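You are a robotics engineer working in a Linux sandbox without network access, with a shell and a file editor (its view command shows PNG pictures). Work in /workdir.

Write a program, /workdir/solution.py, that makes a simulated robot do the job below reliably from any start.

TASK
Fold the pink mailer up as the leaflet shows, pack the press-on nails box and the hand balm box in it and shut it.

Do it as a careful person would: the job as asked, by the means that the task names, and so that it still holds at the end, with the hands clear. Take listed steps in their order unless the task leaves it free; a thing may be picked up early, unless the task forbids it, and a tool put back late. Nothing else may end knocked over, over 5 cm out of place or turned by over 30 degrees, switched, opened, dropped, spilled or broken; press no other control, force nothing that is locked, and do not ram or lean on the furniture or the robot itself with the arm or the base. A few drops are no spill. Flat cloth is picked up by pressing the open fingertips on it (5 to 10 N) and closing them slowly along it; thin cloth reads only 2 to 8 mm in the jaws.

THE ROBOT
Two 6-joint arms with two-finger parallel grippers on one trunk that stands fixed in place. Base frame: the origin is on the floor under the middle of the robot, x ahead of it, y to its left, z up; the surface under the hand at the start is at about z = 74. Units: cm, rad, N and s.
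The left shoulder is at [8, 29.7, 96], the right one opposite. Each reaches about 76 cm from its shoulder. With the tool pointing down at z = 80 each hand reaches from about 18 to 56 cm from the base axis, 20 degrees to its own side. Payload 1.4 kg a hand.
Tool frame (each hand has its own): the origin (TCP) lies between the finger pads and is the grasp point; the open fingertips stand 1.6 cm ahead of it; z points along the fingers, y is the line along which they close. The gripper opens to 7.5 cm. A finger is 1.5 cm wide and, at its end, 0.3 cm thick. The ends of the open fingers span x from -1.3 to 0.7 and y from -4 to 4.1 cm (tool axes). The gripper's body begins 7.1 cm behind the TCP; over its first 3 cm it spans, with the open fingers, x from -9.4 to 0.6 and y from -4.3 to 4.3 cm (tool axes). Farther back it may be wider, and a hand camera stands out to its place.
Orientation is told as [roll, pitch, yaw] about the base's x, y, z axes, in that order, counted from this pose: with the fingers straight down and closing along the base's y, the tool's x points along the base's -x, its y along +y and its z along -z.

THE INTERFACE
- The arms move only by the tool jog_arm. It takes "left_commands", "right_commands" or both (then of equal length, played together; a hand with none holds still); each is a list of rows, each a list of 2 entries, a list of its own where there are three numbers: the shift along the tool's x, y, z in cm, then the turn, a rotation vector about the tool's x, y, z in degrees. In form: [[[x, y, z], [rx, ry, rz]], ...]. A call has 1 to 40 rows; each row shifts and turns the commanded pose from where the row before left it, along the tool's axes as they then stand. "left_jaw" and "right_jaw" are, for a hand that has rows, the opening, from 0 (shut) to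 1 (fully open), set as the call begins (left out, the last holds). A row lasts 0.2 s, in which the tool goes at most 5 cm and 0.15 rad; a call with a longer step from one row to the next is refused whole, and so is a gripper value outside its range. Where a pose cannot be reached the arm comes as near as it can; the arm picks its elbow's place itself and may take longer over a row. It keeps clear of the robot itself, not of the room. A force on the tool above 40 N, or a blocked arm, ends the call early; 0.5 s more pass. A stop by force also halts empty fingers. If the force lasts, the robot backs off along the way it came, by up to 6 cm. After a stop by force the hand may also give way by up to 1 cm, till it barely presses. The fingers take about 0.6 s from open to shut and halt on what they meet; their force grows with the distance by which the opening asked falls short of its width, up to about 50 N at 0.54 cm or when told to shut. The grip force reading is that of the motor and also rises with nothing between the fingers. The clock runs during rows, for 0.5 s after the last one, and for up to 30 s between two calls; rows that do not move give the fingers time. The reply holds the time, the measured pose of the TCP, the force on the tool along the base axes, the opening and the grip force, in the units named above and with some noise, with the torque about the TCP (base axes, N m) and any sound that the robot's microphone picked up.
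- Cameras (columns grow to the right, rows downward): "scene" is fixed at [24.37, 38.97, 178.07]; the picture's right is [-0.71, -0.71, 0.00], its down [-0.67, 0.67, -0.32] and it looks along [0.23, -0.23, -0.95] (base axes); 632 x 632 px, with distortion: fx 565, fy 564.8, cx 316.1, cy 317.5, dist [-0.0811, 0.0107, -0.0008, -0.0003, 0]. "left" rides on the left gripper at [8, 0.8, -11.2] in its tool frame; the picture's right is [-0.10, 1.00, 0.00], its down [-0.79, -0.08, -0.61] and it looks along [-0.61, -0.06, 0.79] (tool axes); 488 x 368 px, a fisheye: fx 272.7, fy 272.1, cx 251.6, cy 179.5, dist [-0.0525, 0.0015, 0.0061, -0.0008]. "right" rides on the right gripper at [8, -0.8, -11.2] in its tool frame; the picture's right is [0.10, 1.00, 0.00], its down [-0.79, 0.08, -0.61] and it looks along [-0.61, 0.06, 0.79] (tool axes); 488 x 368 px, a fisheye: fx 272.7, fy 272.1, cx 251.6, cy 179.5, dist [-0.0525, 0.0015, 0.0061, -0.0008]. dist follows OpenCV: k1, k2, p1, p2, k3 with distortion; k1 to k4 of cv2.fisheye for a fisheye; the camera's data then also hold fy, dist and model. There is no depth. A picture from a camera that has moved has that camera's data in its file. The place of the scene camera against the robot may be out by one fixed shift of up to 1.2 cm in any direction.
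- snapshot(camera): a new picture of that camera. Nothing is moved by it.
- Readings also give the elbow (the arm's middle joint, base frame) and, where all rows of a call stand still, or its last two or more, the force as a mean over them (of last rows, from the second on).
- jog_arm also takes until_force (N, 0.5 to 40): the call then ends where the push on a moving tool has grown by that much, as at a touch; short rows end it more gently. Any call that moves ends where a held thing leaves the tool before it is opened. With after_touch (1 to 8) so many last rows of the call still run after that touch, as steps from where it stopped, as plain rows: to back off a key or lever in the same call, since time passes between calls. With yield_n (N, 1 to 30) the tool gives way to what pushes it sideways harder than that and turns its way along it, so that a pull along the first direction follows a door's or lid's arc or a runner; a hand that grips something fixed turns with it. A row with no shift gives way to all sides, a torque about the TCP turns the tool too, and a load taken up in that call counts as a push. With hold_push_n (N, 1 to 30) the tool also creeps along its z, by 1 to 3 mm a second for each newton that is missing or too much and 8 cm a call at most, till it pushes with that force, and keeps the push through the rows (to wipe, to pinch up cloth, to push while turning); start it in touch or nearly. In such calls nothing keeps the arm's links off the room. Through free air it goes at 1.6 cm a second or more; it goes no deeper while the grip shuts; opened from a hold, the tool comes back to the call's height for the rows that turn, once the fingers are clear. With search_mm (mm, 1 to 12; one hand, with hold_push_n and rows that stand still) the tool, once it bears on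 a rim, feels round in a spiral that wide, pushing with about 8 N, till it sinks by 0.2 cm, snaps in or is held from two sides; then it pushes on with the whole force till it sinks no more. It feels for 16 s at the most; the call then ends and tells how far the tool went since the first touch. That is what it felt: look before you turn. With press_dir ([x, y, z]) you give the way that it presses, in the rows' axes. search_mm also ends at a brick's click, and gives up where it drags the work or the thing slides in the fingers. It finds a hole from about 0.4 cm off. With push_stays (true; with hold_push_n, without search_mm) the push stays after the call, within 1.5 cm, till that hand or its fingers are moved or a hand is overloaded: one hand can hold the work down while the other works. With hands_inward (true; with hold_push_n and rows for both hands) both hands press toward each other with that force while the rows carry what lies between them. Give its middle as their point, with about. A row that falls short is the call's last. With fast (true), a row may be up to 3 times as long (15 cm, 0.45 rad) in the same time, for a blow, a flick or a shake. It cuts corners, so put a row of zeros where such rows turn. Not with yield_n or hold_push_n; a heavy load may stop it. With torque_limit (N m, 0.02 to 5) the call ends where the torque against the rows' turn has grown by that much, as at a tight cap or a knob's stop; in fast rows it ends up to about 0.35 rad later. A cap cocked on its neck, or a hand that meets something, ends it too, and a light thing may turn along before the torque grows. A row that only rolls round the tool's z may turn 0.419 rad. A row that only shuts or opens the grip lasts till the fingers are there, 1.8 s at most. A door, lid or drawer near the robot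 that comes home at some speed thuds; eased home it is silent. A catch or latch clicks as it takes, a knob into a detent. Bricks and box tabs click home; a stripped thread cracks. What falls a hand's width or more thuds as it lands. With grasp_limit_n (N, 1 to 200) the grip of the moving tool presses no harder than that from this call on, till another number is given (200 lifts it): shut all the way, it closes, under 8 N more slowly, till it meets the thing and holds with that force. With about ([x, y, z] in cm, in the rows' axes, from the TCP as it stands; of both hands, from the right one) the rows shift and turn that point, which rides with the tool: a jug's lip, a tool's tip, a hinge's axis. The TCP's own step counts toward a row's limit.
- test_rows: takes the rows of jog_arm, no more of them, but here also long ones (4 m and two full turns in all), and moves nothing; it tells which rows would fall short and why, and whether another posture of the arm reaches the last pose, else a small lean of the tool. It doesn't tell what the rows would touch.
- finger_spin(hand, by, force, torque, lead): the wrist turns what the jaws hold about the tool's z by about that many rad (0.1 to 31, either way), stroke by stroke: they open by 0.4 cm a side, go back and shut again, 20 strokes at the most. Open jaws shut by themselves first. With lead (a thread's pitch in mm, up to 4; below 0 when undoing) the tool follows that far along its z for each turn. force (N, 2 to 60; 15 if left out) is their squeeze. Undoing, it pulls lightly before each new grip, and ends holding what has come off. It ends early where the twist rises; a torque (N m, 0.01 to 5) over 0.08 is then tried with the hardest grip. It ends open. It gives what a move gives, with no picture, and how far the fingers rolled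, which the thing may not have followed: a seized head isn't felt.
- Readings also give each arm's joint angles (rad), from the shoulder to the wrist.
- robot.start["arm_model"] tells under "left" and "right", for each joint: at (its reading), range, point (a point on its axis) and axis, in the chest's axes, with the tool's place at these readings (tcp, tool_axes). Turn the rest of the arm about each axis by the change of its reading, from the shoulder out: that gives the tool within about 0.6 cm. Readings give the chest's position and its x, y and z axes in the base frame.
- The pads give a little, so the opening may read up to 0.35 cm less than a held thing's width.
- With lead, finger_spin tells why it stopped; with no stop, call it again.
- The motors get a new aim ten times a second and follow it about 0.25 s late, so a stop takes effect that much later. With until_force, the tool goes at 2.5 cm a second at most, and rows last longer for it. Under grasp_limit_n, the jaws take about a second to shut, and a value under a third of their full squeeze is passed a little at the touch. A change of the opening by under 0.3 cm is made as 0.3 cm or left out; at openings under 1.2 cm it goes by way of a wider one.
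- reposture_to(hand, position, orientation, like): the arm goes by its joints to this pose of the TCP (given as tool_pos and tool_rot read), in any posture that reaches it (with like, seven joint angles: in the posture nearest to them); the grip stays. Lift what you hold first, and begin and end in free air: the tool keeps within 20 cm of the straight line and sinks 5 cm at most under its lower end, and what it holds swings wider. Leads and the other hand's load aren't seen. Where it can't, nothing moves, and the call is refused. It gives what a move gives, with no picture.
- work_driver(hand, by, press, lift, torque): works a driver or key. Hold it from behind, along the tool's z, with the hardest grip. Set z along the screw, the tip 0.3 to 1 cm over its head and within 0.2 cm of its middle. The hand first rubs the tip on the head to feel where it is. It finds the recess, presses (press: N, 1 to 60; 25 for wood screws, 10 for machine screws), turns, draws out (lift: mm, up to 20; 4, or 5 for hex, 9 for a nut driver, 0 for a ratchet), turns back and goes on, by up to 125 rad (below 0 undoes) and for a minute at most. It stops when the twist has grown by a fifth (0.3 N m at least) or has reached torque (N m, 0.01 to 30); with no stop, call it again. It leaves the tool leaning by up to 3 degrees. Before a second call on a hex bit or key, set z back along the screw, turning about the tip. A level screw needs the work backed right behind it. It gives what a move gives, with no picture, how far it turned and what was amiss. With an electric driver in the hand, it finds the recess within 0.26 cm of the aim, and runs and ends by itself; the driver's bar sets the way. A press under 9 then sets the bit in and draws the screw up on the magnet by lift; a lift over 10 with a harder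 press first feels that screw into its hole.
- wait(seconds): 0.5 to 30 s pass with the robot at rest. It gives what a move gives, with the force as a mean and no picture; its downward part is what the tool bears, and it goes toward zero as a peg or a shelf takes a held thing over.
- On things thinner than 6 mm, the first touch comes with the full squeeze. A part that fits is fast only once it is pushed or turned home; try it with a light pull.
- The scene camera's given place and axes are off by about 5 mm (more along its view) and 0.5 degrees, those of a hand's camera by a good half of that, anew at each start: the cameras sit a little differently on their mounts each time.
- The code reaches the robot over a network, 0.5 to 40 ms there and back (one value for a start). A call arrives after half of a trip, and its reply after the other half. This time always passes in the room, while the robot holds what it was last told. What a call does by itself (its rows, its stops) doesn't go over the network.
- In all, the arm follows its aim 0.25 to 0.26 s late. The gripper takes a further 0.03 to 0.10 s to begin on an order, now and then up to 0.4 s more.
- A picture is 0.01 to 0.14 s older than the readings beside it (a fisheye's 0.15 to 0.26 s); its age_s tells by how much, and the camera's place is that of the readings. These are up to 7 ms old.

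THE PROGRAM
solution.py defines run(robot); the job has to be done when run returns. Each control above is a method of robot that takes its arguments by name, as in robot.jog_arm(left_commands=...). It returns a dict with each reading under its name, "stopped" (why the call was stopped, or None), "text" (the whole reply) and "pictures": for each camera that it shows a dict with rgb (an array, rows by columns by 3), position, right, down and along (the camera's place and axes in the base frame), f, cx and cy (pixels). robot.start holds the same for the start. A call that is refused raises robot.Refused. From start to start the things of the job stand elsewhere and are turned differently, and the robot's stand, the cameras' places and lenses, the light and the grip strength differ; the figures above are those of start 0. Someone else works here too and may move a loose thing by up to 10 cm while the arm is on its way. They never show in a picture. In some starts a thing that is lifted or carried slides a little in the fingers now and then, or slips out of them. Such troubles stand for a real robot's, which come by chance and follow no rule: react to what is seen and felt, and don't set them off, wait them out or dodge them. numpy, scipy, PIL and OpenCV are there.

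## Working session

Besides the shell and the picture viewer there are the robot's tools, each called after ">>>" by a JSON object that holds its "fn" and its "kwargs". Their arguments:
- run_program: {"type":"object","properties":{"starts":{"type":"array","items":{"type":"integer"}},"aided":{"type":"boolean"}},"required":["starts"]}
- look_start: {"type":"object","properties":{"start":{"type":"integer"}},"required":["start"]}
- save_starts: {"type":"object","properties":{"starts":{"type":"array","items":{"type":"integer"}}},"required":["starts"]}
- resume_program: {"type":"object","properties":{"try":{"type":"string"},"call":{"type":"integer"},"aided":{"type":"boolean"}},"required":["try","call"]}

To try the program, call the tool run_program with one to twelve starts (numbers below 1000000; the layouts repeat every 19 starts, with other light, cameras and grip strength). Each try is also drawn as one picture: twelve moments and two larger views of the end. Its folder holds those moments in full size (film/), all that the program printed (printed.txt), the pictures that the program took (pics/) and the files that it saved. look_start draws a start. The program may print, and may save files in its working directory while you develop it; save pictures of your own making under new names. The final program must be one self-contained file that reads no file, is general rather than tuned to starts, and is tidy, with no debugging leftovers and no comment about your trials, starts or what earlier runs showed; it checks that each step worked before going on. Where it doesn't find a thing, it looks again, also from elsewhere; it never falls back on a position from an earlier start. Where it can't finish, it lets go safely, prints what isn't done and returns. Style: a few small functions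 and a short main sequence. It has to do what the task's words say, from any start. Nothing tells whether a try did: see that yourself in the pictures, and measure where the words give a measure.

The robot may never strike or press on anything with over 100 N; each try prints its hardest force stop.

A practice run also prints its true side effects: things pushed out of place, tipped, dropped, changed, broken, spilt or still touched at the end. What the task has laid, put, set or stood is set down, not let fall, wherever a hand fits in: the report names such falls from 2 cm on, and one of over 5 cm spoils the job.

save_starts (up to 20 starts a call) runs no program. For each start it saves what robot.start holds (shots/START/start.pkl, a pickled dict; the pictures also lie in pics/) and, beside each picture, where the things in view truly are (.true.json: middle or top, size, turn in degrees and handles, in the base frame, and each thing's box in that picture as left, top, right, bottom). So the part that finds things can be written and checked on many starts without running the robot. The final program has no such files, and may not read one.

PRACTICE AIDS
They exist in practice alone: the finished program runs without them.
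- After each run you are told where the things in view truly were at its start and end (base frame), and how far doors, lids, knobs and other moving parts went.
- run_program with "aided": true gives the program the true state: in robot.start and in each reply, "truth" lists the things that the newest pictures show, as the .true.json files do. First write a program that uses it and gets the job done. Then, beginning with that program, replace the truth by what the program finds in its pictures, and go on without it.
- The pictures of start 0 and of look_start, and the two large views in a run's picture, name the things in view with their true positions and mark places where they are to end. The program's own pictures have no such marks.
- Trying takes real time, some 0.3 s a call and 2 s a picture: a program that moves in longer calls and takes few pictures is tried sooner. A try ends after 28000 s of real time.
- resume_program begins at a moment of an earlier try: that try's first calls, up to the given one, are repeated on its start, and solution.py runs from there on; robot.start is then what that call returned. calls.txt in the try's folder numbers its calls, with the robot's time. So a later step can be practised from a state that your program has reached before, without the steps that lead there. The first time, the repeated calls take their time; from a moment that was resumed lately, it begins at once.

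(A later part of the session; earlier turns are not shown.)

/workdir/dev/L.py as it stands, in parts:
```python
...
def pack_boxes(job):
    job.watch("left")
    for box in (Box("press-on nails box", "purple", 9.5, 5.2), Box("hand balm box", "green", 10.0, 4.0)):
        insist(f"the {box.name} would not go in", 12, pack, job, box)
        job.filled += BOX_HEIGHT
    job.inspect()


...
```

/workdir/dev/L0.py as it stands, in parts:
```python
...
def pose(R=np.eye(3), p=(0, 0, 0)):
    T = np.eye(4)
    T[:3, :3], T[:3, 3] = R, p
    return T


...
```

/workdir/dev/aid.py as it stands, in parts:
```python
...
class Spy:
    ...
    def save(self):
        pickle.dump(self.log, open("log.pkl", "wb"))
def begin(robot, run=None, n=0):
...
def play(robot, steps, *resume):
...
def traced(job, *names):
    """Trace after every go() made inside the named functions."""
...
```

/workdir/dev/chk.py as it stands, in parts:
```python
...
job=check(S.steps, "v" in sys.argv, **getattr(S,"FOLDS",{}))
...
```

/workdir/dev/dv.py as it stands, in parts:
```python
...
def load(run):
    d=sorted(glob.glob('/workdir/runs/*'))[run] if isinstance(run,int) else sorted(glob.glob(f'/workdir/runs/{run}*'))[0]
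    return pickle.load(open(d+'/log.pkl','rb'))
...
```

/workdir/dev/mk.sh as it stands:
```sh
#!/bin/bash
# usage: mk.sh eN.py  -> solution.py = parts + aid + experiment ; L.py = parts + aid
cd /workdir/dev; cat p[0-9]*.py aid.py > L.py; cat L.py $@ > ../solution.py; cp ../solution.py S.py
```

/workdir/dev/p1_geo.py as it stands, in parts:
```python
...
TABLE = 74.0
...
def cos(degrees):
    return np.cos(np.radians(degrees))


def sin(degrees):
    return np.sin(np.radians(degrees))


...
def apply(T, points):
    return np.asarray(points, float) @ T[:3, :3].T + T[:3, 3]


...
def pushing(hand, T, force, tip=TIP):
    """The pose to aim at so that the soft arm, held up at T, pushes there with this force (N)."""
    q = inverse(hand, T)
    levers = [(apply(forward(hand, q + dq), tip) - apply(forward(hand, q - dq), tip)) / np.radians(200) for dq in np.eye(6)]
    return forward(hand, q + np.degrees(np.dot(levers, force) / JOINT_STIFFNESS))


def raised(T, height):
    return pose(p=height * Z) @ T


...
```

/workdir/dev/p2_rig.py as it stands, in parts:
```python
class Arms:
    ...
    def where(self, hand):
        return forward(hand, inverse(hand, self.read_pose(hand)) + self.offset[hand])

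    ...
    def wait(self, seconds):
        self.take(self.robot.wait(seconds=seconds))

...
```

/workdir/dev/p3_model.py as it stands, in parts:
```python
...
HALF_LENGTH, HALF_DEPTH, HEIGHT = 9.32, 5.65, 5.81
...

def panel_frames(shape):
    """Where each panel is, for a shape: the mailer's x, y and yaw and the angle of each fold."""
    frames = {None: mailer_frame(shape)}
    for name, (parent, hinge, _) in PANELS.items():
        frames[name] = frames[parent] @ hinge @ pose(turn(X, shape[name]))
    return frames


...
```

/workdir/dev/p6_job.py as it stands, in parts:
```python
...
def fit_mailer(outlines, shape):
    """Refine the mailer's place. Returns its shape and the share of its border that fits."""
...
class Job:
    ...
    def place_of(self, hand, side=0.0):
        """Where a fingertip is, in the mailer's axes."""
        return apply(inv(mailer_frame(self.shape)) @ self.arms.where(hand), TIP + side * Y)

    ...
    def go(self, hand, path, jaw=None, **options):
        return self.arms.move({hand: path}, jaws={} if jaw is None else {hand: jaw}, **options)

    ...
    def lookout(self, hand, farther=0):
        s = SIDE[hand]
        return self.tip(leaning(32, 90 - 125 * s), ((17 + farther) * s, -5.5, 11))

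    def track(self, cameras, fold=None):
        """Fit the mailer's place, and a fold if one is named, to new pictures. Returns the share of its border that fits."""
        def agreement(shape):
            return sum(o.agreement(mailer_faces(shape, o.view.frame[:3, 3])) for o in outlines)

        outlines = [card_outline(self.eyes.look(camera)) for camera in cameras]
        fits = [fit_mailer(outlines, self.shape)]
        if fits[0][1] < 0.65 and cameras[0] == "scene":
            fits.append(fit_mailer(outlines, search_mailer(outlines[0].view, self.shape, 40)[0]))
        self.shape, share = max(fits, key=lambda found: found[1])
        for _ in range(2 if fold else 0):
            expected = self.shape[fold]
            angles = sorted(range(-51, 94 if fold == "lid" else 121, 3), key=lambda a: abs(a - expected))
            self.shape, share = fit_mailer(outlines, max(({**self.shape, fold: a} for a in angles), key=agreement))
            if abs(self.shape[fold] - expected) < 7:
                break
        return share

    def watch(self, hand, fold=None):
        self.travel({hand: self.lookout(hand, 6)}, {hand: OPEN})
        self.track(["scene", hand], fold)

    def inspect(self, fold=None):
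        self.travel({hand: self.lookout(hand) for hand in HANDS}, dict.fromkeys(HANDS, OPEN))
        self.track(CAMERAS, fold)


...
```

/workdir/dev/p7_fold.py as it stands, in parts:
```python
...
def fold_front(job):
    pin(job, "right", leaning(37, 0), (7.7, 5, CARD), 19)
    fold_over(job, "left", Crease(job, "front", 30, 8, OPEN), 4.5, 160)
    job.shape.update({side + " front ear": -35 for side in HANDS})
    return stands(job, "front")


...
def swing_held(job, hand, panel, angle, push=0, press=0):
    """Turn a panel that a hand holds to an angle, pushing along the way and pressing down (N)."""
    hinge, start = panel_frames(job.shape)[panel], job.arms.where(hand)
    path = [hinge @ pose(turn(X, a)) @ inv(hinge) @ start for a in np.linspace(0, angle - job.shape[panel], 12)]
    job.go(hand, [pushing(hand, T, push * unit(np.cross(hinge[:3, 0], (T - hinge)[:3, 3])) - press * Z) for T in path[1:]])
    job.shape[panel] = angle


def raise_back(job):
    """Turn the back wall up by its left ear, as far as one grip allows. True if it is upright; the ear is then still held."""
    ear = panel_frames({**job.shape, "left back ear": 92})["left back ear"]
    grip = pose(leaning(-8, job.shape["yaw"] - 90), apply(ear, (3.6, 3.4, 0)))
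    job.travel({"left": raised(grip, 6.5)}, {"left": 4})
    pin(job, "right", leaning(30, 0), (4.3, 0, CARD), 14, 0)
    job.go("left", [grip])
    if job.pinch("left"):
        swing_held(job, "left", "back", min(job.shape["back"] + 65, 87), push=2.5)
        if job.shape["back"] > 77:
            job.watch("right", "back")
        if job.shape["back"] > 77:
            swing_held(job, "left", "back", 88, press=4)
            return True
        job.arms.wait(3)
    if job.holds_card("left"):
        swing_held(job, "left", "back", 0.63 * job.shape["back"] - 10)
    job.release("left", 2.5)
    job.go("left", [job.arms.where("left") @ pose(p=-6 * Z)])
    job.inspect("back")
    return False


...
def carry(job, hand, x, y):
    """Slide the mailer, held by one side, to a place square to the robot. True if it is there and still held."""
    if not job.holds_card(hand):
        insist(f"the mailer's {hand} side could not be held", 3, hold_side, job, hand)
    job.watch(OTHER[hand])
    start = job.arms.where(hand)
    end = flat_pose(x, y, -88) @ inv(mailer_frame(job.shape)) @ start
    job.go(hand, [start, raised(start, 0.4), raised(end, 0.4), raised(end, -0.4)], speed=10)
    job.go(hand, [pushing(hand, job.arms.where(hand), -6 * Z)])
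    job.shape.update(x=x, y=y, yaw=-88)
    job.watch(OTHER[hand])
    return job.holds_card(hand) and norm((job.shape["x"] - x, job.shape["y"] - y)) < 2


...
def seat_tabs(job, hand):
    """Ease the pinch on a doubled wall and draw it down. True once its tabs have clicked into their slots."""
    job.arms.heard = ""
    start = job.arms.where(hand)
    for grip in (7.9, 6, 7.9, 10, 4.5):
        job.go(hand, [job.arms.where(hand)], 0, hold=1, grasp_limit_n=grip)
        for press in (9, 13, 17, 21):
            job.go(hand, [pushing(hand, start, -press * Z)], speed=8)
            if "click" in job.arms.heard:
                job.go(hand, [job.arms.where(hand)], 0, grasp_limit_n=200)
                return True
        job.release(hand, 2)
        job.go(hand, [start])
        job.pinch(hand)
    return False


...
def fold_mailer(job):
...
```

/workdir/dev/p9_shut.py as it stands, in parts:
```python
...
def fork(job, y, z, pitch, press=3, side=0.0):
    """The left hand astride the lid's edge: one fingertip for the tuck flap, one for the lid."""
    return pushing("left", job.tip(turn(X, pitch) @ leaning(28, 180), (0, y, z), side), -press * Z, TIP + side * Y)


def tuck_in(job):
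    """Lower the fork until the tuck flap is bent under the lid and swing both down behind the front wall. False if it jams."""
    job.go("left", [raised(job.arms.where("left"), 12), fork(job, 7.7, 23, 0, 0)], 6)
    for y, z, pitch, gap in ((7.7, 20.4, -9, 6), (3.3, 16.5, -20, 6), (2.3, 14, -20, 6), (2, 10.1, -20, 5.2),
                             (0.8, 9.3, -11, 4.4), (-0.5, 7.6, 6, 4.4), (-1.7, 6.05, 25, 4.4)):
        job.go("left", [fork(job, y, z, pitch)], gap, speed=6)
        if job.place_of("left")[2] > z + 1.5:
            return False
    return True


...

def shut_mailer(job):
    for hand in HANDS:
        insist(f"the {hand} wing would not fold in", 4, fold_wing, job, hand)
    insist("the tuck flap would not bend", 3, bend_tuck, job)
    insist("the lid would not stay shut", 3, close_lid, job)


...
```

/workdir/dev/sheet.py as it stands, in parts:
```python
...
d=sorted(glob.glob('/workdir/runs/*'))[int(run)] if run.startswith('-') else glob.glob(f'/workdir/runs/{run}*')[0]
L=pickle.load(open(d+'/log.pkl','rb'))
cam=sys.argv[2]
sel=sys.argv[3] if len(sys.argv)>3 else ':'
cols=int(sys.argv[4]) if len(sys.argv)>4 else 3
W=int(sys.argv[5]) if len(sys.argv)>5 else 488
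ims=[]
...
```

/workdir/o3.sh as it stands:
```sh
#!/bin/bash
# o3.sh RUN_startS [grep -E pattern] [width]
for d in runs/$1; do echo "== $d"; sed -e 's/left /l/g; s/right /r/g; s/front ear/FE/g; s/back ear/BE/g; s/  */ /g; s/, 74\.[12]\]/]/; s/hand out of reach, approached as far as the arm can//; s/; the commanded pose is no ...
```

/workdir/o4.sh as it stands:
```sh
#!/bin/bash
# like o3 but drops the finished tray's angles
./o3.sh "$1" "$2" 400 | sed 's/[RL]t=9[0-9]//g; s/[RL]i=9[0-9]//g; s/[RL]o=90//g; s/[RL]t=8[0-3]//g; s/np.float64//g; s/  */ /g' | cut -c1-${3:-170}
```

```bash
cd /workdir; ./o4.sh 065_start16 . 220; ./o4.sh 065_start18 . 220 | tail -12;  ./o4.sh 065_start15 . 220 | sed -n '10,32p'; head -c 1500 runs/065_start16/calls.txt
```

```text
== runs/065_start16
@@ 32 t=53.0 ok calibrate | est 36.1 11.6 -90.7 | true ([37.1, 11.4], -91.0, 0) 
@@ 39 t=65.9 ok nip_edge rinner | est 36.1 11.3 -90.6 Ri=14 | true ([37.1, 11.4], -91.0, 0) 
!! call 46 stopped in row 12 (lhand): the held thing lthe tool []
!! call 47 stopped in row 1 (lhand): the held thing lthe tool []
@@ 55 t=86.3 FAIL nip_edge rBE | est 36.3 11.9 -89.6 RB=0 | true ([37.2, 11.7], -90.0, 0) Rt=1 Ri=12 RB=11
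@@ 62 t=99.2 ok nip_edge rBE | est 36.1 11.0 -89.7 | true ([37.2, 11.7], -90.0, 0) Rt=1 Ri=12 RB=11
@@ 76 t=115.8 FAIL nip_edge linner | est 36.3 12.3 -89.1 RB=14 | true ([37.2, 12.2], -89.0, 0) Rt=1 Ri=12 Li=8 RB=27
@@ 83 t=128.0 ok nip_edge linner | est 36.3 12.3 -89.0 RB=14 | true ([37.2, 12.2], -89.0, 0) Rt=1 Ri=12 Li=8 RB=27
@@ 91 t=140.0 ok nip_edge lBE | est 36.4 12.1 -89.0 LB=14 | true ([37.2, 12.0], -89.0, 0) Rt=1 Ri=12 Li=19
@@ 105 t=158.1 FAIL nip_edge front | est 36.2 11.7 -89.2 RB=14 | true ([37.0, 11.6], -89.0, 0) F=7 Rt=1 Ri=12 Li=19 RB=27 LB=19
!! call 111 stopped in row 12 (lhand): the force on the tool passed its limit at 40 N []
@@ 118 t=173.7 FAIL nip_edge front | est 36.4 11.6 -89.4 RB=14 F=0 | true ([37.3, 11.6], -90.0, 0) F=20 Rt=1 Ri=12 Li=19 RB=27 LB=19
@@ 125 t=185.7 ok nip_edge front | est 35.8 11.1 -89.6 RB=14 | true ([37.3, 11.6], -90.0, 0) F=20 Rt=1 Ri=12 Li=19 RB=27 LB=19
@@ 156 t=219.0 ok fold_front | est 37.4 12.0 -93.2 LF=-35 RF=-35 RB=14 | true ([38.3, 11.9], -93.0, 0) F=85 Rt=1 Ri=12 Li=19 RF=-12 LF=-12 RB=27 LB=19
@@ 182 t=248.1 ok fold_front_ear l| est 37.8 11.8 -93.0 RF=-35 RB=14 | true ([38.6, 11.8], -93.0, 0) F=85 Rt=1 Ri=12 Li=19 RF=-12 LF=100 RB=27 LB=19
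@@ 207 t=275.6 ok fold_front_ear r| est 39.0 12.0 -92.7 RB=14 | true ([39.9, 11.9], -93.0, 0) F=85 Rt=1 Ri=12 Li=19 RF=100 LF=98 RB=27 LB=19
@@ 230 t=304.0 ok fold_back_ear l| est 39.0 12.0 -92.8 RB=14 | true ([39.9, 11.9], -93.0, 0) F=85 Rt=1 Ri=12 Li=19 RF=100 LF=98 RB=27 LB=101
@@ 253 t=333.5 ok fold_back_ear r| est 39.0 12.0 -92.8 | true ([39.9, 11.9], -93.0, 0) F=85 Rt=1 Ri=12 Li=19 RF=100 LF=98 RB=101 LB=101
@@ 272 t=362.3 FAIL raise_back | est 39.3 11.9 -94.3 LB=102 | true ([40.1, 11.9], -94.0, 0) F=85 Rt=1 Ri=12 Li=19 RF=100 LF=98 RB=100 LB=90 Rw=1
@@ 295 t=396.8 FAIL raise_back | est 40.0 11.3 -93.6 LB=102 | true ([40.9, 11.2], -94.0, 0) F=85 Rt=1 Ri=12 Li=19 RF=100 LF=98 RB=100 LB=89
@@ 318 t=432.0 FAIL raise_back | est 40.8 10.7 -92.8 LB=102 | true ([41.7, 10.6], -93.0, 0) F=85 Rt=1 Ri=12 Li=19 RF=100 LF=98 RB=100 LB=88
@@ 341 t=467.1 FAIL raise_back | est 41.7 10.1 -92.0 LB=102 | true ([42.6, 10.0], -92.0, 0) F=85 Rt=1 Ri=12 Li=19 RF=100 LF=98 RB=100 LB=88
@@ 364 t=502.1 FAIL raise_back | est 42.8 9.3 -91.5 LB=102 | true ([43.7, 9.2], -91.0, 0) F=85 Rt=1 Ri=12 Li=19 RF=100 LF=98 RB=100 LB=88
@@ 387 t=535.1 FAIL raise_back | est 43.7 8.7 -90.7 LB=102 | true ([44.5, 8.6], -91.0, 0) F=85 Rt=1 Ri=12 Li=19 RF=100 LF=98 RB=100 LB=88
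TROUBLE the back wall would not stand
@@ 109 t=151.6 FAIL nip_edge front | est 35.4 16.2 -91.0 F=0 | true ([36.8, 15.8], -91.0, 0) F=16 Rt=1 Ri=11 Li=12 RB=15 LB=20
@@ 116 t=163.5 ok nip_edge front | est 34.9 15.9 -91.2 | true ([36.8, 15.8], -91.0, 0) F=16 Rt=1 Ri=11 Li=12 RB=15 LB=20
@@ 145 t=195.1 ok fold_front | est 36.1 16.4 -93.6 LF=-35 RF=-35 | true ([37.5, 16.1], -94.0, 0) F=82 Rt=1 Ri=11 Li=12 RF=-8 LF=-8 RB=15 LB=20
@@ 171 t=224.1 ok fold_front_ear l| est 36.7 16.7 -93.3 RF=-35 | true ([38.1, 16.5], -94.0, 0) F=83 Rt=1 Ri=11 Li=12 RF=-8 LF=100 RB=15 LB=20
@@ 196 t=251.5 ok fold_front_ear r| est 37.4 16.9 -93.3 | true ([38.8, 16.6], -94.0, 0) F=83 Rt=1 Ri=11 Li=12 RF=100 LF=100 RB=15 LB=20
@@ 219 t=280.1 ok fold_back_ear l| est 37.4 16.9 -93.2 | true ([38.9, 16.6], -94.0, 0) F=83 Rt=1 Ri=11 Li=12 RF=100 LF=100 RB=15 LB=101
@@ 242 t=310.1 ok fold_back_ear r| est 37.4 16.8 -93.3 | true ([38.8, 16.6], -94.0, 0) F=83 Rt=1 Lt=-1 Ri=11 Li=12 RF=100 LF=100 RB=100 LB=101
@@ 261 t=338.9 FAIL raise_back | est 37.4 16.9 -92.4 LB=99 | true ([38.8, 16.7], -93.0, 0) F=83 Rt=1 Lt=-1 Ri=11 Li=12 RF=100 LF=100 RB=100 LB=89
@@ 275 t=362.9 ok raise_back | est 37.6 17.0 -92.4 LB=99 B=88 | true ([38.7, 16.7], -92.0, 0) F=83 B=81 Rt=1 Ri=11 Li=12 LF=100 RB=100 LB=90
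@@ 285 t=373.9 ok hold_side r| est 37.6 16.9 -92.2 LB=99 B=87 | true ([38.8, 16.7], -92.0, 0) F=83 B=88 Rt=1 Ri=11 Li=12 LF=100 RB=100 LB=90
@@ 296 t=382.7 ok carry r | est 38.2 17.1 -87.4 RF=99 RB=99 B=87 | true ([39.7, 16.6], -88.0, 0) F=83 B=88 Rt=1 Ri=11 Li=12 RF=90 RB=90 Rw=1
TROUBLE the lwall's tabs would not click home
@@ 86 t=128.1 ok nip_edge front | est 35.2 13.0 -84.6 | true ([37.0, 13.6], -85.0, 0) F=12 Ri=14 Li=16 RB=16 LB=20
@@ 115 t=160.8 ok fold_front | est 36.7 14.4 -87.7 LF=-35 RF=-35 | true ([38.1, 14.1], -89.0, 0) F=84 Ri=14 Li=16 RF=-11 LF=-11 RB=16 LB=20
@@ 142 t=191.5 ok fold_front_ear l| est 36.9 14.3 -88.4 RF=-35 | true ([38.2, 14.1], -90.0, 0) F=84 Ri=14 Li=16 RF=-11 LF=100 RB=16 LB=20
@@ 167 t=219.5 ok fold_front_ear r| est 37.2 14.4 -87.5 | true ([38.6, 14.1], -88.0, 0) F=84 Ri=14 Li=16 RF=100 LF=100 RB=16 LB=20
@@ 190 t=248.7 ok fold_back_ear l| est 37.3 14.4 -87.4 | true ([38.6, 14.1], -88.0, 0) F=84 Ri=14 Li=16 RF=100 LF=100 RB=16 LB=101
@@ 213 t=279.0 ok fold_back_ear r| est 37.2 14.4 -87.5 | true ([38.6, 14.1], -89.0, 0) F=84 Ri=14 Li=16 RF=100 LF=100 RB=101 LB=101
@@ 232 t=308.5 FAIL raise_back | est 37.3 14.3 -87.5 LB=102 | true ([38.6, 14.1], -89.0, 0) F=84 Ri=14 Li=16 RF=100 LF=100 RB=101 LB=89
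@@ 255 t=344.0 FAIL raise_back | est 37.7 13.5 -84.5 LB=102 | true ([39.1, 13.3], -85.0, 0) F=84 Lo=1 Ri=14 Li=16 RF=100 LF=100 RB=101 LB=86
@@ 278 t=379.5 FAIL raise_back | est 38.4 12.6 -79.9 LB=102 | true ([39.7, 12.3], -81.0, 0) F=84 Lo=1 Ri=14 Li=16 RF=100 LF=100 RB=101 LB=84
@@ 292 t=405.2 ok raise_back | est 38.5 12.5 -79.2 LB=102 B=88 | true ([39.7, 12.3], -80.0, 0) F=84 B=80 Lo=1 Ri=14 Li=16 LF=100 RB=100 LB=88 lid=-1
@@ 302 t=416.7 ok hold_side r| est 38.6 12.5 -79.0 LB=102 B=90 | true ([39.8, 12.3], -80.0, 1) F=84 B=91 Lo=1 Ri=14 Li=16 LF=100 LB=88 lid=-1
@@ 313 t=426.2 ok carry r | est 38.2 12.4 -87.9 RF=99 RB=102 B=90 | true ([39.8, 11.8], -89.0, 0) F=84 B=91 Lo=1 Ri=14 Li=16 RF=90 RB=90 lid=-1 Rw=1
 SOUND at call 342 heard: click, click
@@ 345 t=472.7 ok fold_side l | est 38.4 12.4 -88.2 RF=99 RB=102 B=89 | true ([39.8, 11.8], -89.0, 0) F=84 B=91 Lo=37 Lt=2 Ri=14 Li=16 RF=90 RB=90 lid=-1 Rw=1
@@ 356 t=482.1 ok carry l | est 38.0 15.6 -87.2 B=89 | true ([39.3, 15.0, 74.9], -89.0, 4) F=87 B=91 Ri=14 LF=90 LB=90 lid=-1
@@ 381 t=518.5 FAIL fold_side r | est 38.0 15.9 -87.7 B=89 Ro=45 | true ([39.3, 15.0, 74.9], -89.0, 5) F=87 B=90 Ro=36 Ri=13 LF=90 LB=90 lid=-1
@@ 392 t=527.5 ok carry l | est 38.5 16.1 -88.7 B=89 | true ([39.6, 14.9, 74.6], -89.0, 3) F=88 B=90 Ro=51 Rt=2 Ri=16 LF=90 LB=90 lid=-1
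@@ 402 t=542.6 FAIL fold_side r | est 38.5 16.1 -88.7 B=89 | true ([39.6, 14.9, 74.6], -89.0, 3) F=88 B=90 Ro=51 Rt=2 Ri=16 LF=90 LB=90 lid=-1
@@ 413 t=551.7 ok carry l | est 38.7 15.7 -89.1 B=89 Rt=0 | true ([39.8, 14.4, 74.7], -90.0, 4) F=88 B=90 Ro=52 Rt=43 Lt=84 Ri=17 LF=90 LB=90 lid=-1
 SOUND at call 427 heard: click, click
@@ 430 t=575.5 ok fold_side r | est 38.7 15.7 -89.1 B=89 | true ([39.8, 14.4, 74.7], -90.0, 4) F=88 B=90 Ro=52 Rt=43 Lt=84 Ri=17 LF=90 LB=90 lid=-1
@@ 441 t=584.9 ok carry r | est 34.6 15.1 -89.3 B=89 | true ([36.1, 14.7], -90.0, 0) F=89 B=90 Rt=79 Ri=101 RF=90 lid=-1 Rw=1 T=-1
 box 475 rpurple True (array([35.1, 16.9, 74.3]), 91) | true ([36.5, 15.8, 75.1], 89.0, 0)
1 1.7 s reposture_to
2 2.6 s reposture_to
3 2.6 s snapshot
4 3.4 s snapshot
5 7.4 s jog_arm
6 12.3 s jog_arm
7 12.3 s snapshot
8 14.2 s jog_arm
9 19.3 s jog_arm
10 19.3 s snapshot
11 20.9 s jog_arm
12 26.0 s jog_arm
13 26.0 s snapshot
14 27.7 s jog_arm
15 32.7 s jog_arm
16 32.7 s snapshot
17 34.1 s jog_arm
18 39.1 s jog_arm
19 39.1 s snapshot
20 40.6 s jog_arm
21 45.5 s jog_arm
22 45.5 s snapshot
23 48.5 s jog_arm
24 48.5 s snapshot
25 48.6 s snapshot
26 51.4 s jog_arm
27 51.4 s snapshot
28 51.4 s snapshot
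29 53.0 s jog_arm
30 53.0 s snapshot
31 53.1 s snapshot
32 54.0 s snapshot
33 56.4 s jog_arm
34 57.5 s jog_arm
35 58.5 s wait
36 58.5 s snapshot
37 61.3 s jog_arm
38 64.3 s jog_arm
39 65.9 s jog_arm
40 66.8 s jog_arm
41 69.1 s jog_arm
42 70.2 s jog_arm
43 71.3 s wait
44 71.3 s snapshot
45 74.0 s jog_arm
46 78.8 s jog_arm
47 79.8 s jog_arm
48 80.6 s jog_arm
49 82.3 s jog_arm
50 83.3 s jog_arm
51 85.4 s jog_arm
52 86.3 s jog_arm
53 86.3 s snapshot
54 86.5 s snapshot
55 86.6 s snapshot
56 89.5 s jog_arm
57 90.6 s jog_arm
58 91.6 s wait
59 91.6 s snapshot
60 94.4 s jog_arm
61 97.4 s jog_arm
62 99.2 s jog_arm
63 100.1 s jog_arm
64 102.1 s jog_arm
65 103.2 s jog_arm
66 104.2 s wait
67 104.2 s snapshot
68 107.0 s jog_arm
69 110.0 s jog_arm
70 111.6 s jog_arm
71 112.5 s jog_arm
72 114.8 s jog_arm
73 115.8 s jog_arm
74 115.8 s snapshot
75 116.0 s snapshot
76 116.0 s snapshot
77 118.7 s jog_arm
78 119.8 s jog_arm
79 120.8 s wait
80 120.8 s snapshot
81 123.6 s jog_arm
82 126.5 s jog_a
```

```bash
cd /workdir/dev; mkdir -p old/v65; cp p[0-9]*.py old/v65/
cat dv.py; cat vis3.py | head -30; python3 - <<'E'
import re
def sub(f,a,b):
    s=open(f).read(); assert s.count(a)==1,(f,a,s.count(a)); open(f,'w').write(s.replace(a,b))
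sub('aid.py','''        pickle.dump(self.log, open("log.pkl", "wb"))''','''        for e in self.log:
            for p in e["r"].get("pictures", {}).values():
                if "rgb" in p: p["jpg"] = cv2.imencode(".jpg", np.ascontiguousarray(p.pop("rgb")), [cv2.IMWRITE_JPEG_QUALITY, 88])[1]
        pickle.dump(self.log, open("log.pkl", "wb"))''')
sub('p9_shut.py',open('p9_shut.py').read().split('def tuck_in(job):')[1].split('def shut_mailer')[0],'''
    """Lower the fork until the tuck flap is bent under the lid, then swing the two down as one, behind the front wall."""
    job.go("left", [raised(job.arms.where("left"), 12), fork(job, 7.7, 23, 0, 0)], 6)
    for y, z, pitch, gap in ((7.7, 20.4, -9, 6), (3.3, 16.5, -20, 6), (2.3, 14, -20, 6), (2, 10.1, -20, 5.2)):
        job.go("left", [fork(job, y, z, pitch)], gap, speed=6)
    job.go("left", [pushing("left", job.arms.where("left"), -5 * Z)], 4.7)
    _, y, z = job.place_of("left", -2.35)
    job.shape["lid"] = np.degrees(np.arctan2(HALF_DEPTH - y, z - 6)) - 19
    swing_held(job, "left", "lid", 75, press=3)


def close_lid(job):
    """Tuck the lid in and press it home. True if it stays shut."""
    job.go("right", [job.lookout("right", 6)])
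    tuck_in(job)
    radius = norm(job.place_of("left", 2.35) - (0, HALF_DEPTH, 6))
    for lid, pitch, gap, press in ((76, 15, 5.2, 3), (80, 5, 6.2, 3), (91, -4, 6.2, 4), (91, -4, 6.2, 9)):
        job.go("left", [fork(job, HALF_DEPTH - radius * sin(lid), 6.1 + radius * cos(lid), pitch, press, gap / 2)], gap, speed=6)
    job.arms.wait(3.5)
    job.shape.update(lid=90, tuck=90)
    job.go("left", [job.arms.where("left"), fork(job, 0, 20, 0, 0)], speed=6)
    job.go("left", [raised(job.lookout("left"), 9)])
    job.inspect("lid")
    return job.shape["lid"] > 83


''')
sub('p6_job.py','''            angles = sorted(range(-51, 94 if fold == "lid" else 121, 3), key=lambda a: abs(a - expected))
            self.shape, share = fit_mailer(outlines, max(({**self.shape, fold: a} for a in angles), key=agreement))''','''            angles = sorted(range(-51, 94 if fold == "lid" else 121, 3), key=lambda a: abs(a - expected))
            self.shape, share = fit_mailer(outlines, max((folded(self.shape, fold, a) for a in angles), key=agreement))''')
sub('p3_model.py','''def panel_frames(shape):''','''def folded(shape, fold, angle):
    """The shape with one fold at another angle; the tuck flap is square only under a shut lid."""
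    return {**shape, fold: angle, **({"tuck": 90 if angle > 80 else 52} if fold == "lid" else {})}


def panel_frames(shape):''')
sub('p7_fold.py','4.5, 160)','4.5, 164)')
sub('p7_fold.py','''        swing_held(job, "left", "back", min(job.shape["back"] + 65, 87), push=2.5)
        if job.shape["back"] > 77:
            job.watch("right", "back")
        if job.shape["back"] > 77:
''','''        swing = min(65, 87 - job.shape["back"])
        swing_held(job, "left", "back", job.shape["back"] + swing, push=2.5)
        if job.shape["back"] > 77:
            job.watch("right", "back")
        if swing + 88 - job.shape["back"] < 76:
''')
sub('p7_fold.py','''    job.go(hand, [pushing(hand, job.arms.where(hand), -6 * Z)])
    job.shape.update(x=x, y=y, yaw=-88)
''','''    end = job.arms.where(hand)
    job.go(hand, [pushing(hand, end, -6 * Z, apply(inv(end), (x, y, TABLE)))])
    job.shape.update(x=x, y=y, yaw=-88)
''')
sub('p7_fold.py','''                job.go(hand, [job.arms.where(hand)], 0, grasp_limit_n=200)''','''                job.go(hand, [pose(start[:3, :3], job.arms.where(hand)[:3, 3])], 0, grasp_limit_n=200)''')
E
cat > e8.py <<'E'


def steps(job):
    if "robot_dev" not in sys.modules: traced(job, "fold_front", "fold_wing", "seat_tabs", "close_lid")
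    fold_mailer(job)
    pack_boxes(job)
    shut_mailer(job)


def run(robot):
    play(robot, steps)
E
./mk.sh e8.py; time python3 chk.py | grep -E "plate|J[0-9]|hands|table|time|Error|Trace" | cut -c1-200
```

```text
import robot_dev
from L import *
import glob, time, json
def load(run):
    d=sorted(glob.glob('/workdir/runs/*'))[run] if isinstance(run,int) else sorted(glob.glob(f'/workdir/runs/{run}*'))[0]
    return pickle.load(open(d+'/log.pkl','rb'))
NAME={"F":"front","B":"back","lid":"lid","T":"tuck"}
for c,s in (("L","left"),("R","right")):
    NAME.update({c+"o":s+" outer",c+"t":s+" rim",c+"i":s+" inner",c+"F":s+" front ear",c+"B":s+" back ear",c+"w":s+" wing"})
LONG={"pink mailer "+k:NAME[v] for k,v in SHORT.items()}
def true_shape(things_lists, shape=None):
    sh=dict(shape or FLAT); piv={}; c=None
    for T in things_lists:
        for t in T or []:
            if t['name']=='pink mailer': c=t; sh.update(x=t['centre'][0],y=t['centre'][1],yaw=t['yaw'])
            elif 'now' in t: sh[LONG[t['name']]]=t['now']; piv[LONG[t['name']]]=t
    if 'x' not in sh: return sh
    use=[n for n in piv if 'ear' not in n and 'wing' not in n]
    def res(p):
        f=panel_frames(dict(sh,x=p[0],y=p[1],yaw=p[2]))
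        return np.concatenate([f[n][:2,3]-piv[n]['pivot'][:2] for n in use]+[[p[0]-sh['x'],p[1]-sh['y'],(p[2]-sh['yaw'])*0.1]])
    p=least_squares(res,[sh['x'],sh['y'],sh['yaw']]).x
    return dict(sh,x=p[0],y=p[1],yaw=p[2])
def overlay(view,faces,frame=None,col=(255,0,0),im=None,k=1):
    if im is None: im=cv2.resize(view.picture['rgb'][:,:,::-1],None,fx=k,fy=k,interpolation=cv2.INTER_CUBIC)
    for f in faces: cv2.polylines(im,[np.round(((view.pixels(f,frame)+.5)*k-.5)*8).astype(np.int32)],True,col,1,cv2.LINE_AA,3)
    return im
def grid(ims,cols,path='/workdir/v/a.png'):
    ims=list(ims); h,w=ims[0].shape[:2]; ims=[cv2.resize(i,(w,h)) for i in ims]
    while len(ims)%cols: ims.append(ims[0]*0)
    cv2.imwrite(path,np.vstack([np.hstack(ims[i:i+cols]) for i in range(0,len(ims),cols)]))
def nudge(p): return pose(turn(p[:3]),p[3:6])
def rpose(r,h): return pose(Rotation.from_euler("xyz", r[h + "_tool_rot"]).as_matrix() @ DOWN, r[h + "_tool_pos"])
def logged_view(e):
    c=list(e['r']['pictures'])[0]; v=View(e['r']['pictures'][c]); J,E=e['extra']
    if c=='scene': v.frame=nudged(v.frame,E['scene_error'])
    else: v.frame=forward(c,inverse(c,v.frame@inv(E['mount'][c]))+e['arms']['offset'][c])@pose(p=E['shift'][c])@E['mount'][c]
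    return c,v
def replay_job(L, calls):
    """A job whose eyes show logged pictures."""
    job=Job.__new__(Job); vars(job).update(copy.deepcopy(L[calls[0]-1]['extra'][0])); V=dict(logged_view(L[i-1]) for i in calls)
    job.eyes=type('E',(),{'look':staticmethod(lambda c:V[c])})(); return job,V
from dv import *
def logged_view(e):
    c=list(e['r']['pictures'])[0]; v=View(e['r']['pictures'][c]); J,E=e['extra']
    if c=='scene': v.frame=nudged(v.frame,E['scene_error'])
    else: v.frame=forward(c,inverse(c,v.frame@inv(E['mount'][c]))+e['arms']['offset'][c])@pose(p=E['shift'][c])@E['mount'][c]
    return v
if __name__=="__main__":
  for run in sys.argv[1:]:
    L=load(run); n=[int(l.split()[1]) for l in open(f"/workdir/runs/{run}/out.txt") if "fold_front |" in l.replace("  "," ")][0]
    O=[card_outline(logged_view(e)) for e in L[n-3:n]]; sh=L[n-1]['extra'][0]['shape']
    ag=lambda s: sum(o.agreement(mailer_faces(s,o.view.frame[:3,3])) for o in O)
    out=[]
    for ear in (0,-18,-35):
        A=np.arange(51,121,3); sc=[ag({**sh,"front":a,"left front ear":ear,"right front ear":ear}) for a in A]
        out.append(f"ear{ear}: {A[np.argmax(sc)]} ({max(sc):.0f}) <=99: {A[np.argmax(sc[:17])]}")
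    print(run,truth(L[n-3]['r'])[1]['F'],truth(L[n-3]['r'])[1].get('LF'),*out)
#269 stands:2>inspect:1>travel:7(1) hands=1.5a
#293 fold_front_ear:2>swing_flap:16>travel:8(1) lJ6=9.2b
#295 fold_front_ear:2>swing_flap:16>travel:9(1) lJ6=9.2b
#500 fold_back_ear:5>fold_over:11(2) hands=2.1b
#1143 fold_wing:2>swing_flap:22(1) lJ6=9.9a
time 492
real	2m1.325s
user	2m0.985s
sys	0m0.273s
```

```bash
cd /workdir/dev; python3 - <<'E'
s=open('dv.py').read()
s=s.replace('''    return pickle.load(open(d+'/log.pkl','rb'))''','''    L=pickle.load(open(d+'/log.pkl','rb'))
    for e in L:
        for p in e['r'].get('pictures',{}).values():
            if 'jpg' in p: p['rgb']=cv2.imdecode(p['jpg'],1)
    return L''')
s=s.replace("glob.glob(f'/workdir/runs/{run}*'))[0]","glob.glob(f'/workdir/runs/{run}*'),key=len)[0]")
open('dv.py','w').write(s)
E
```

```text
(no output)
```

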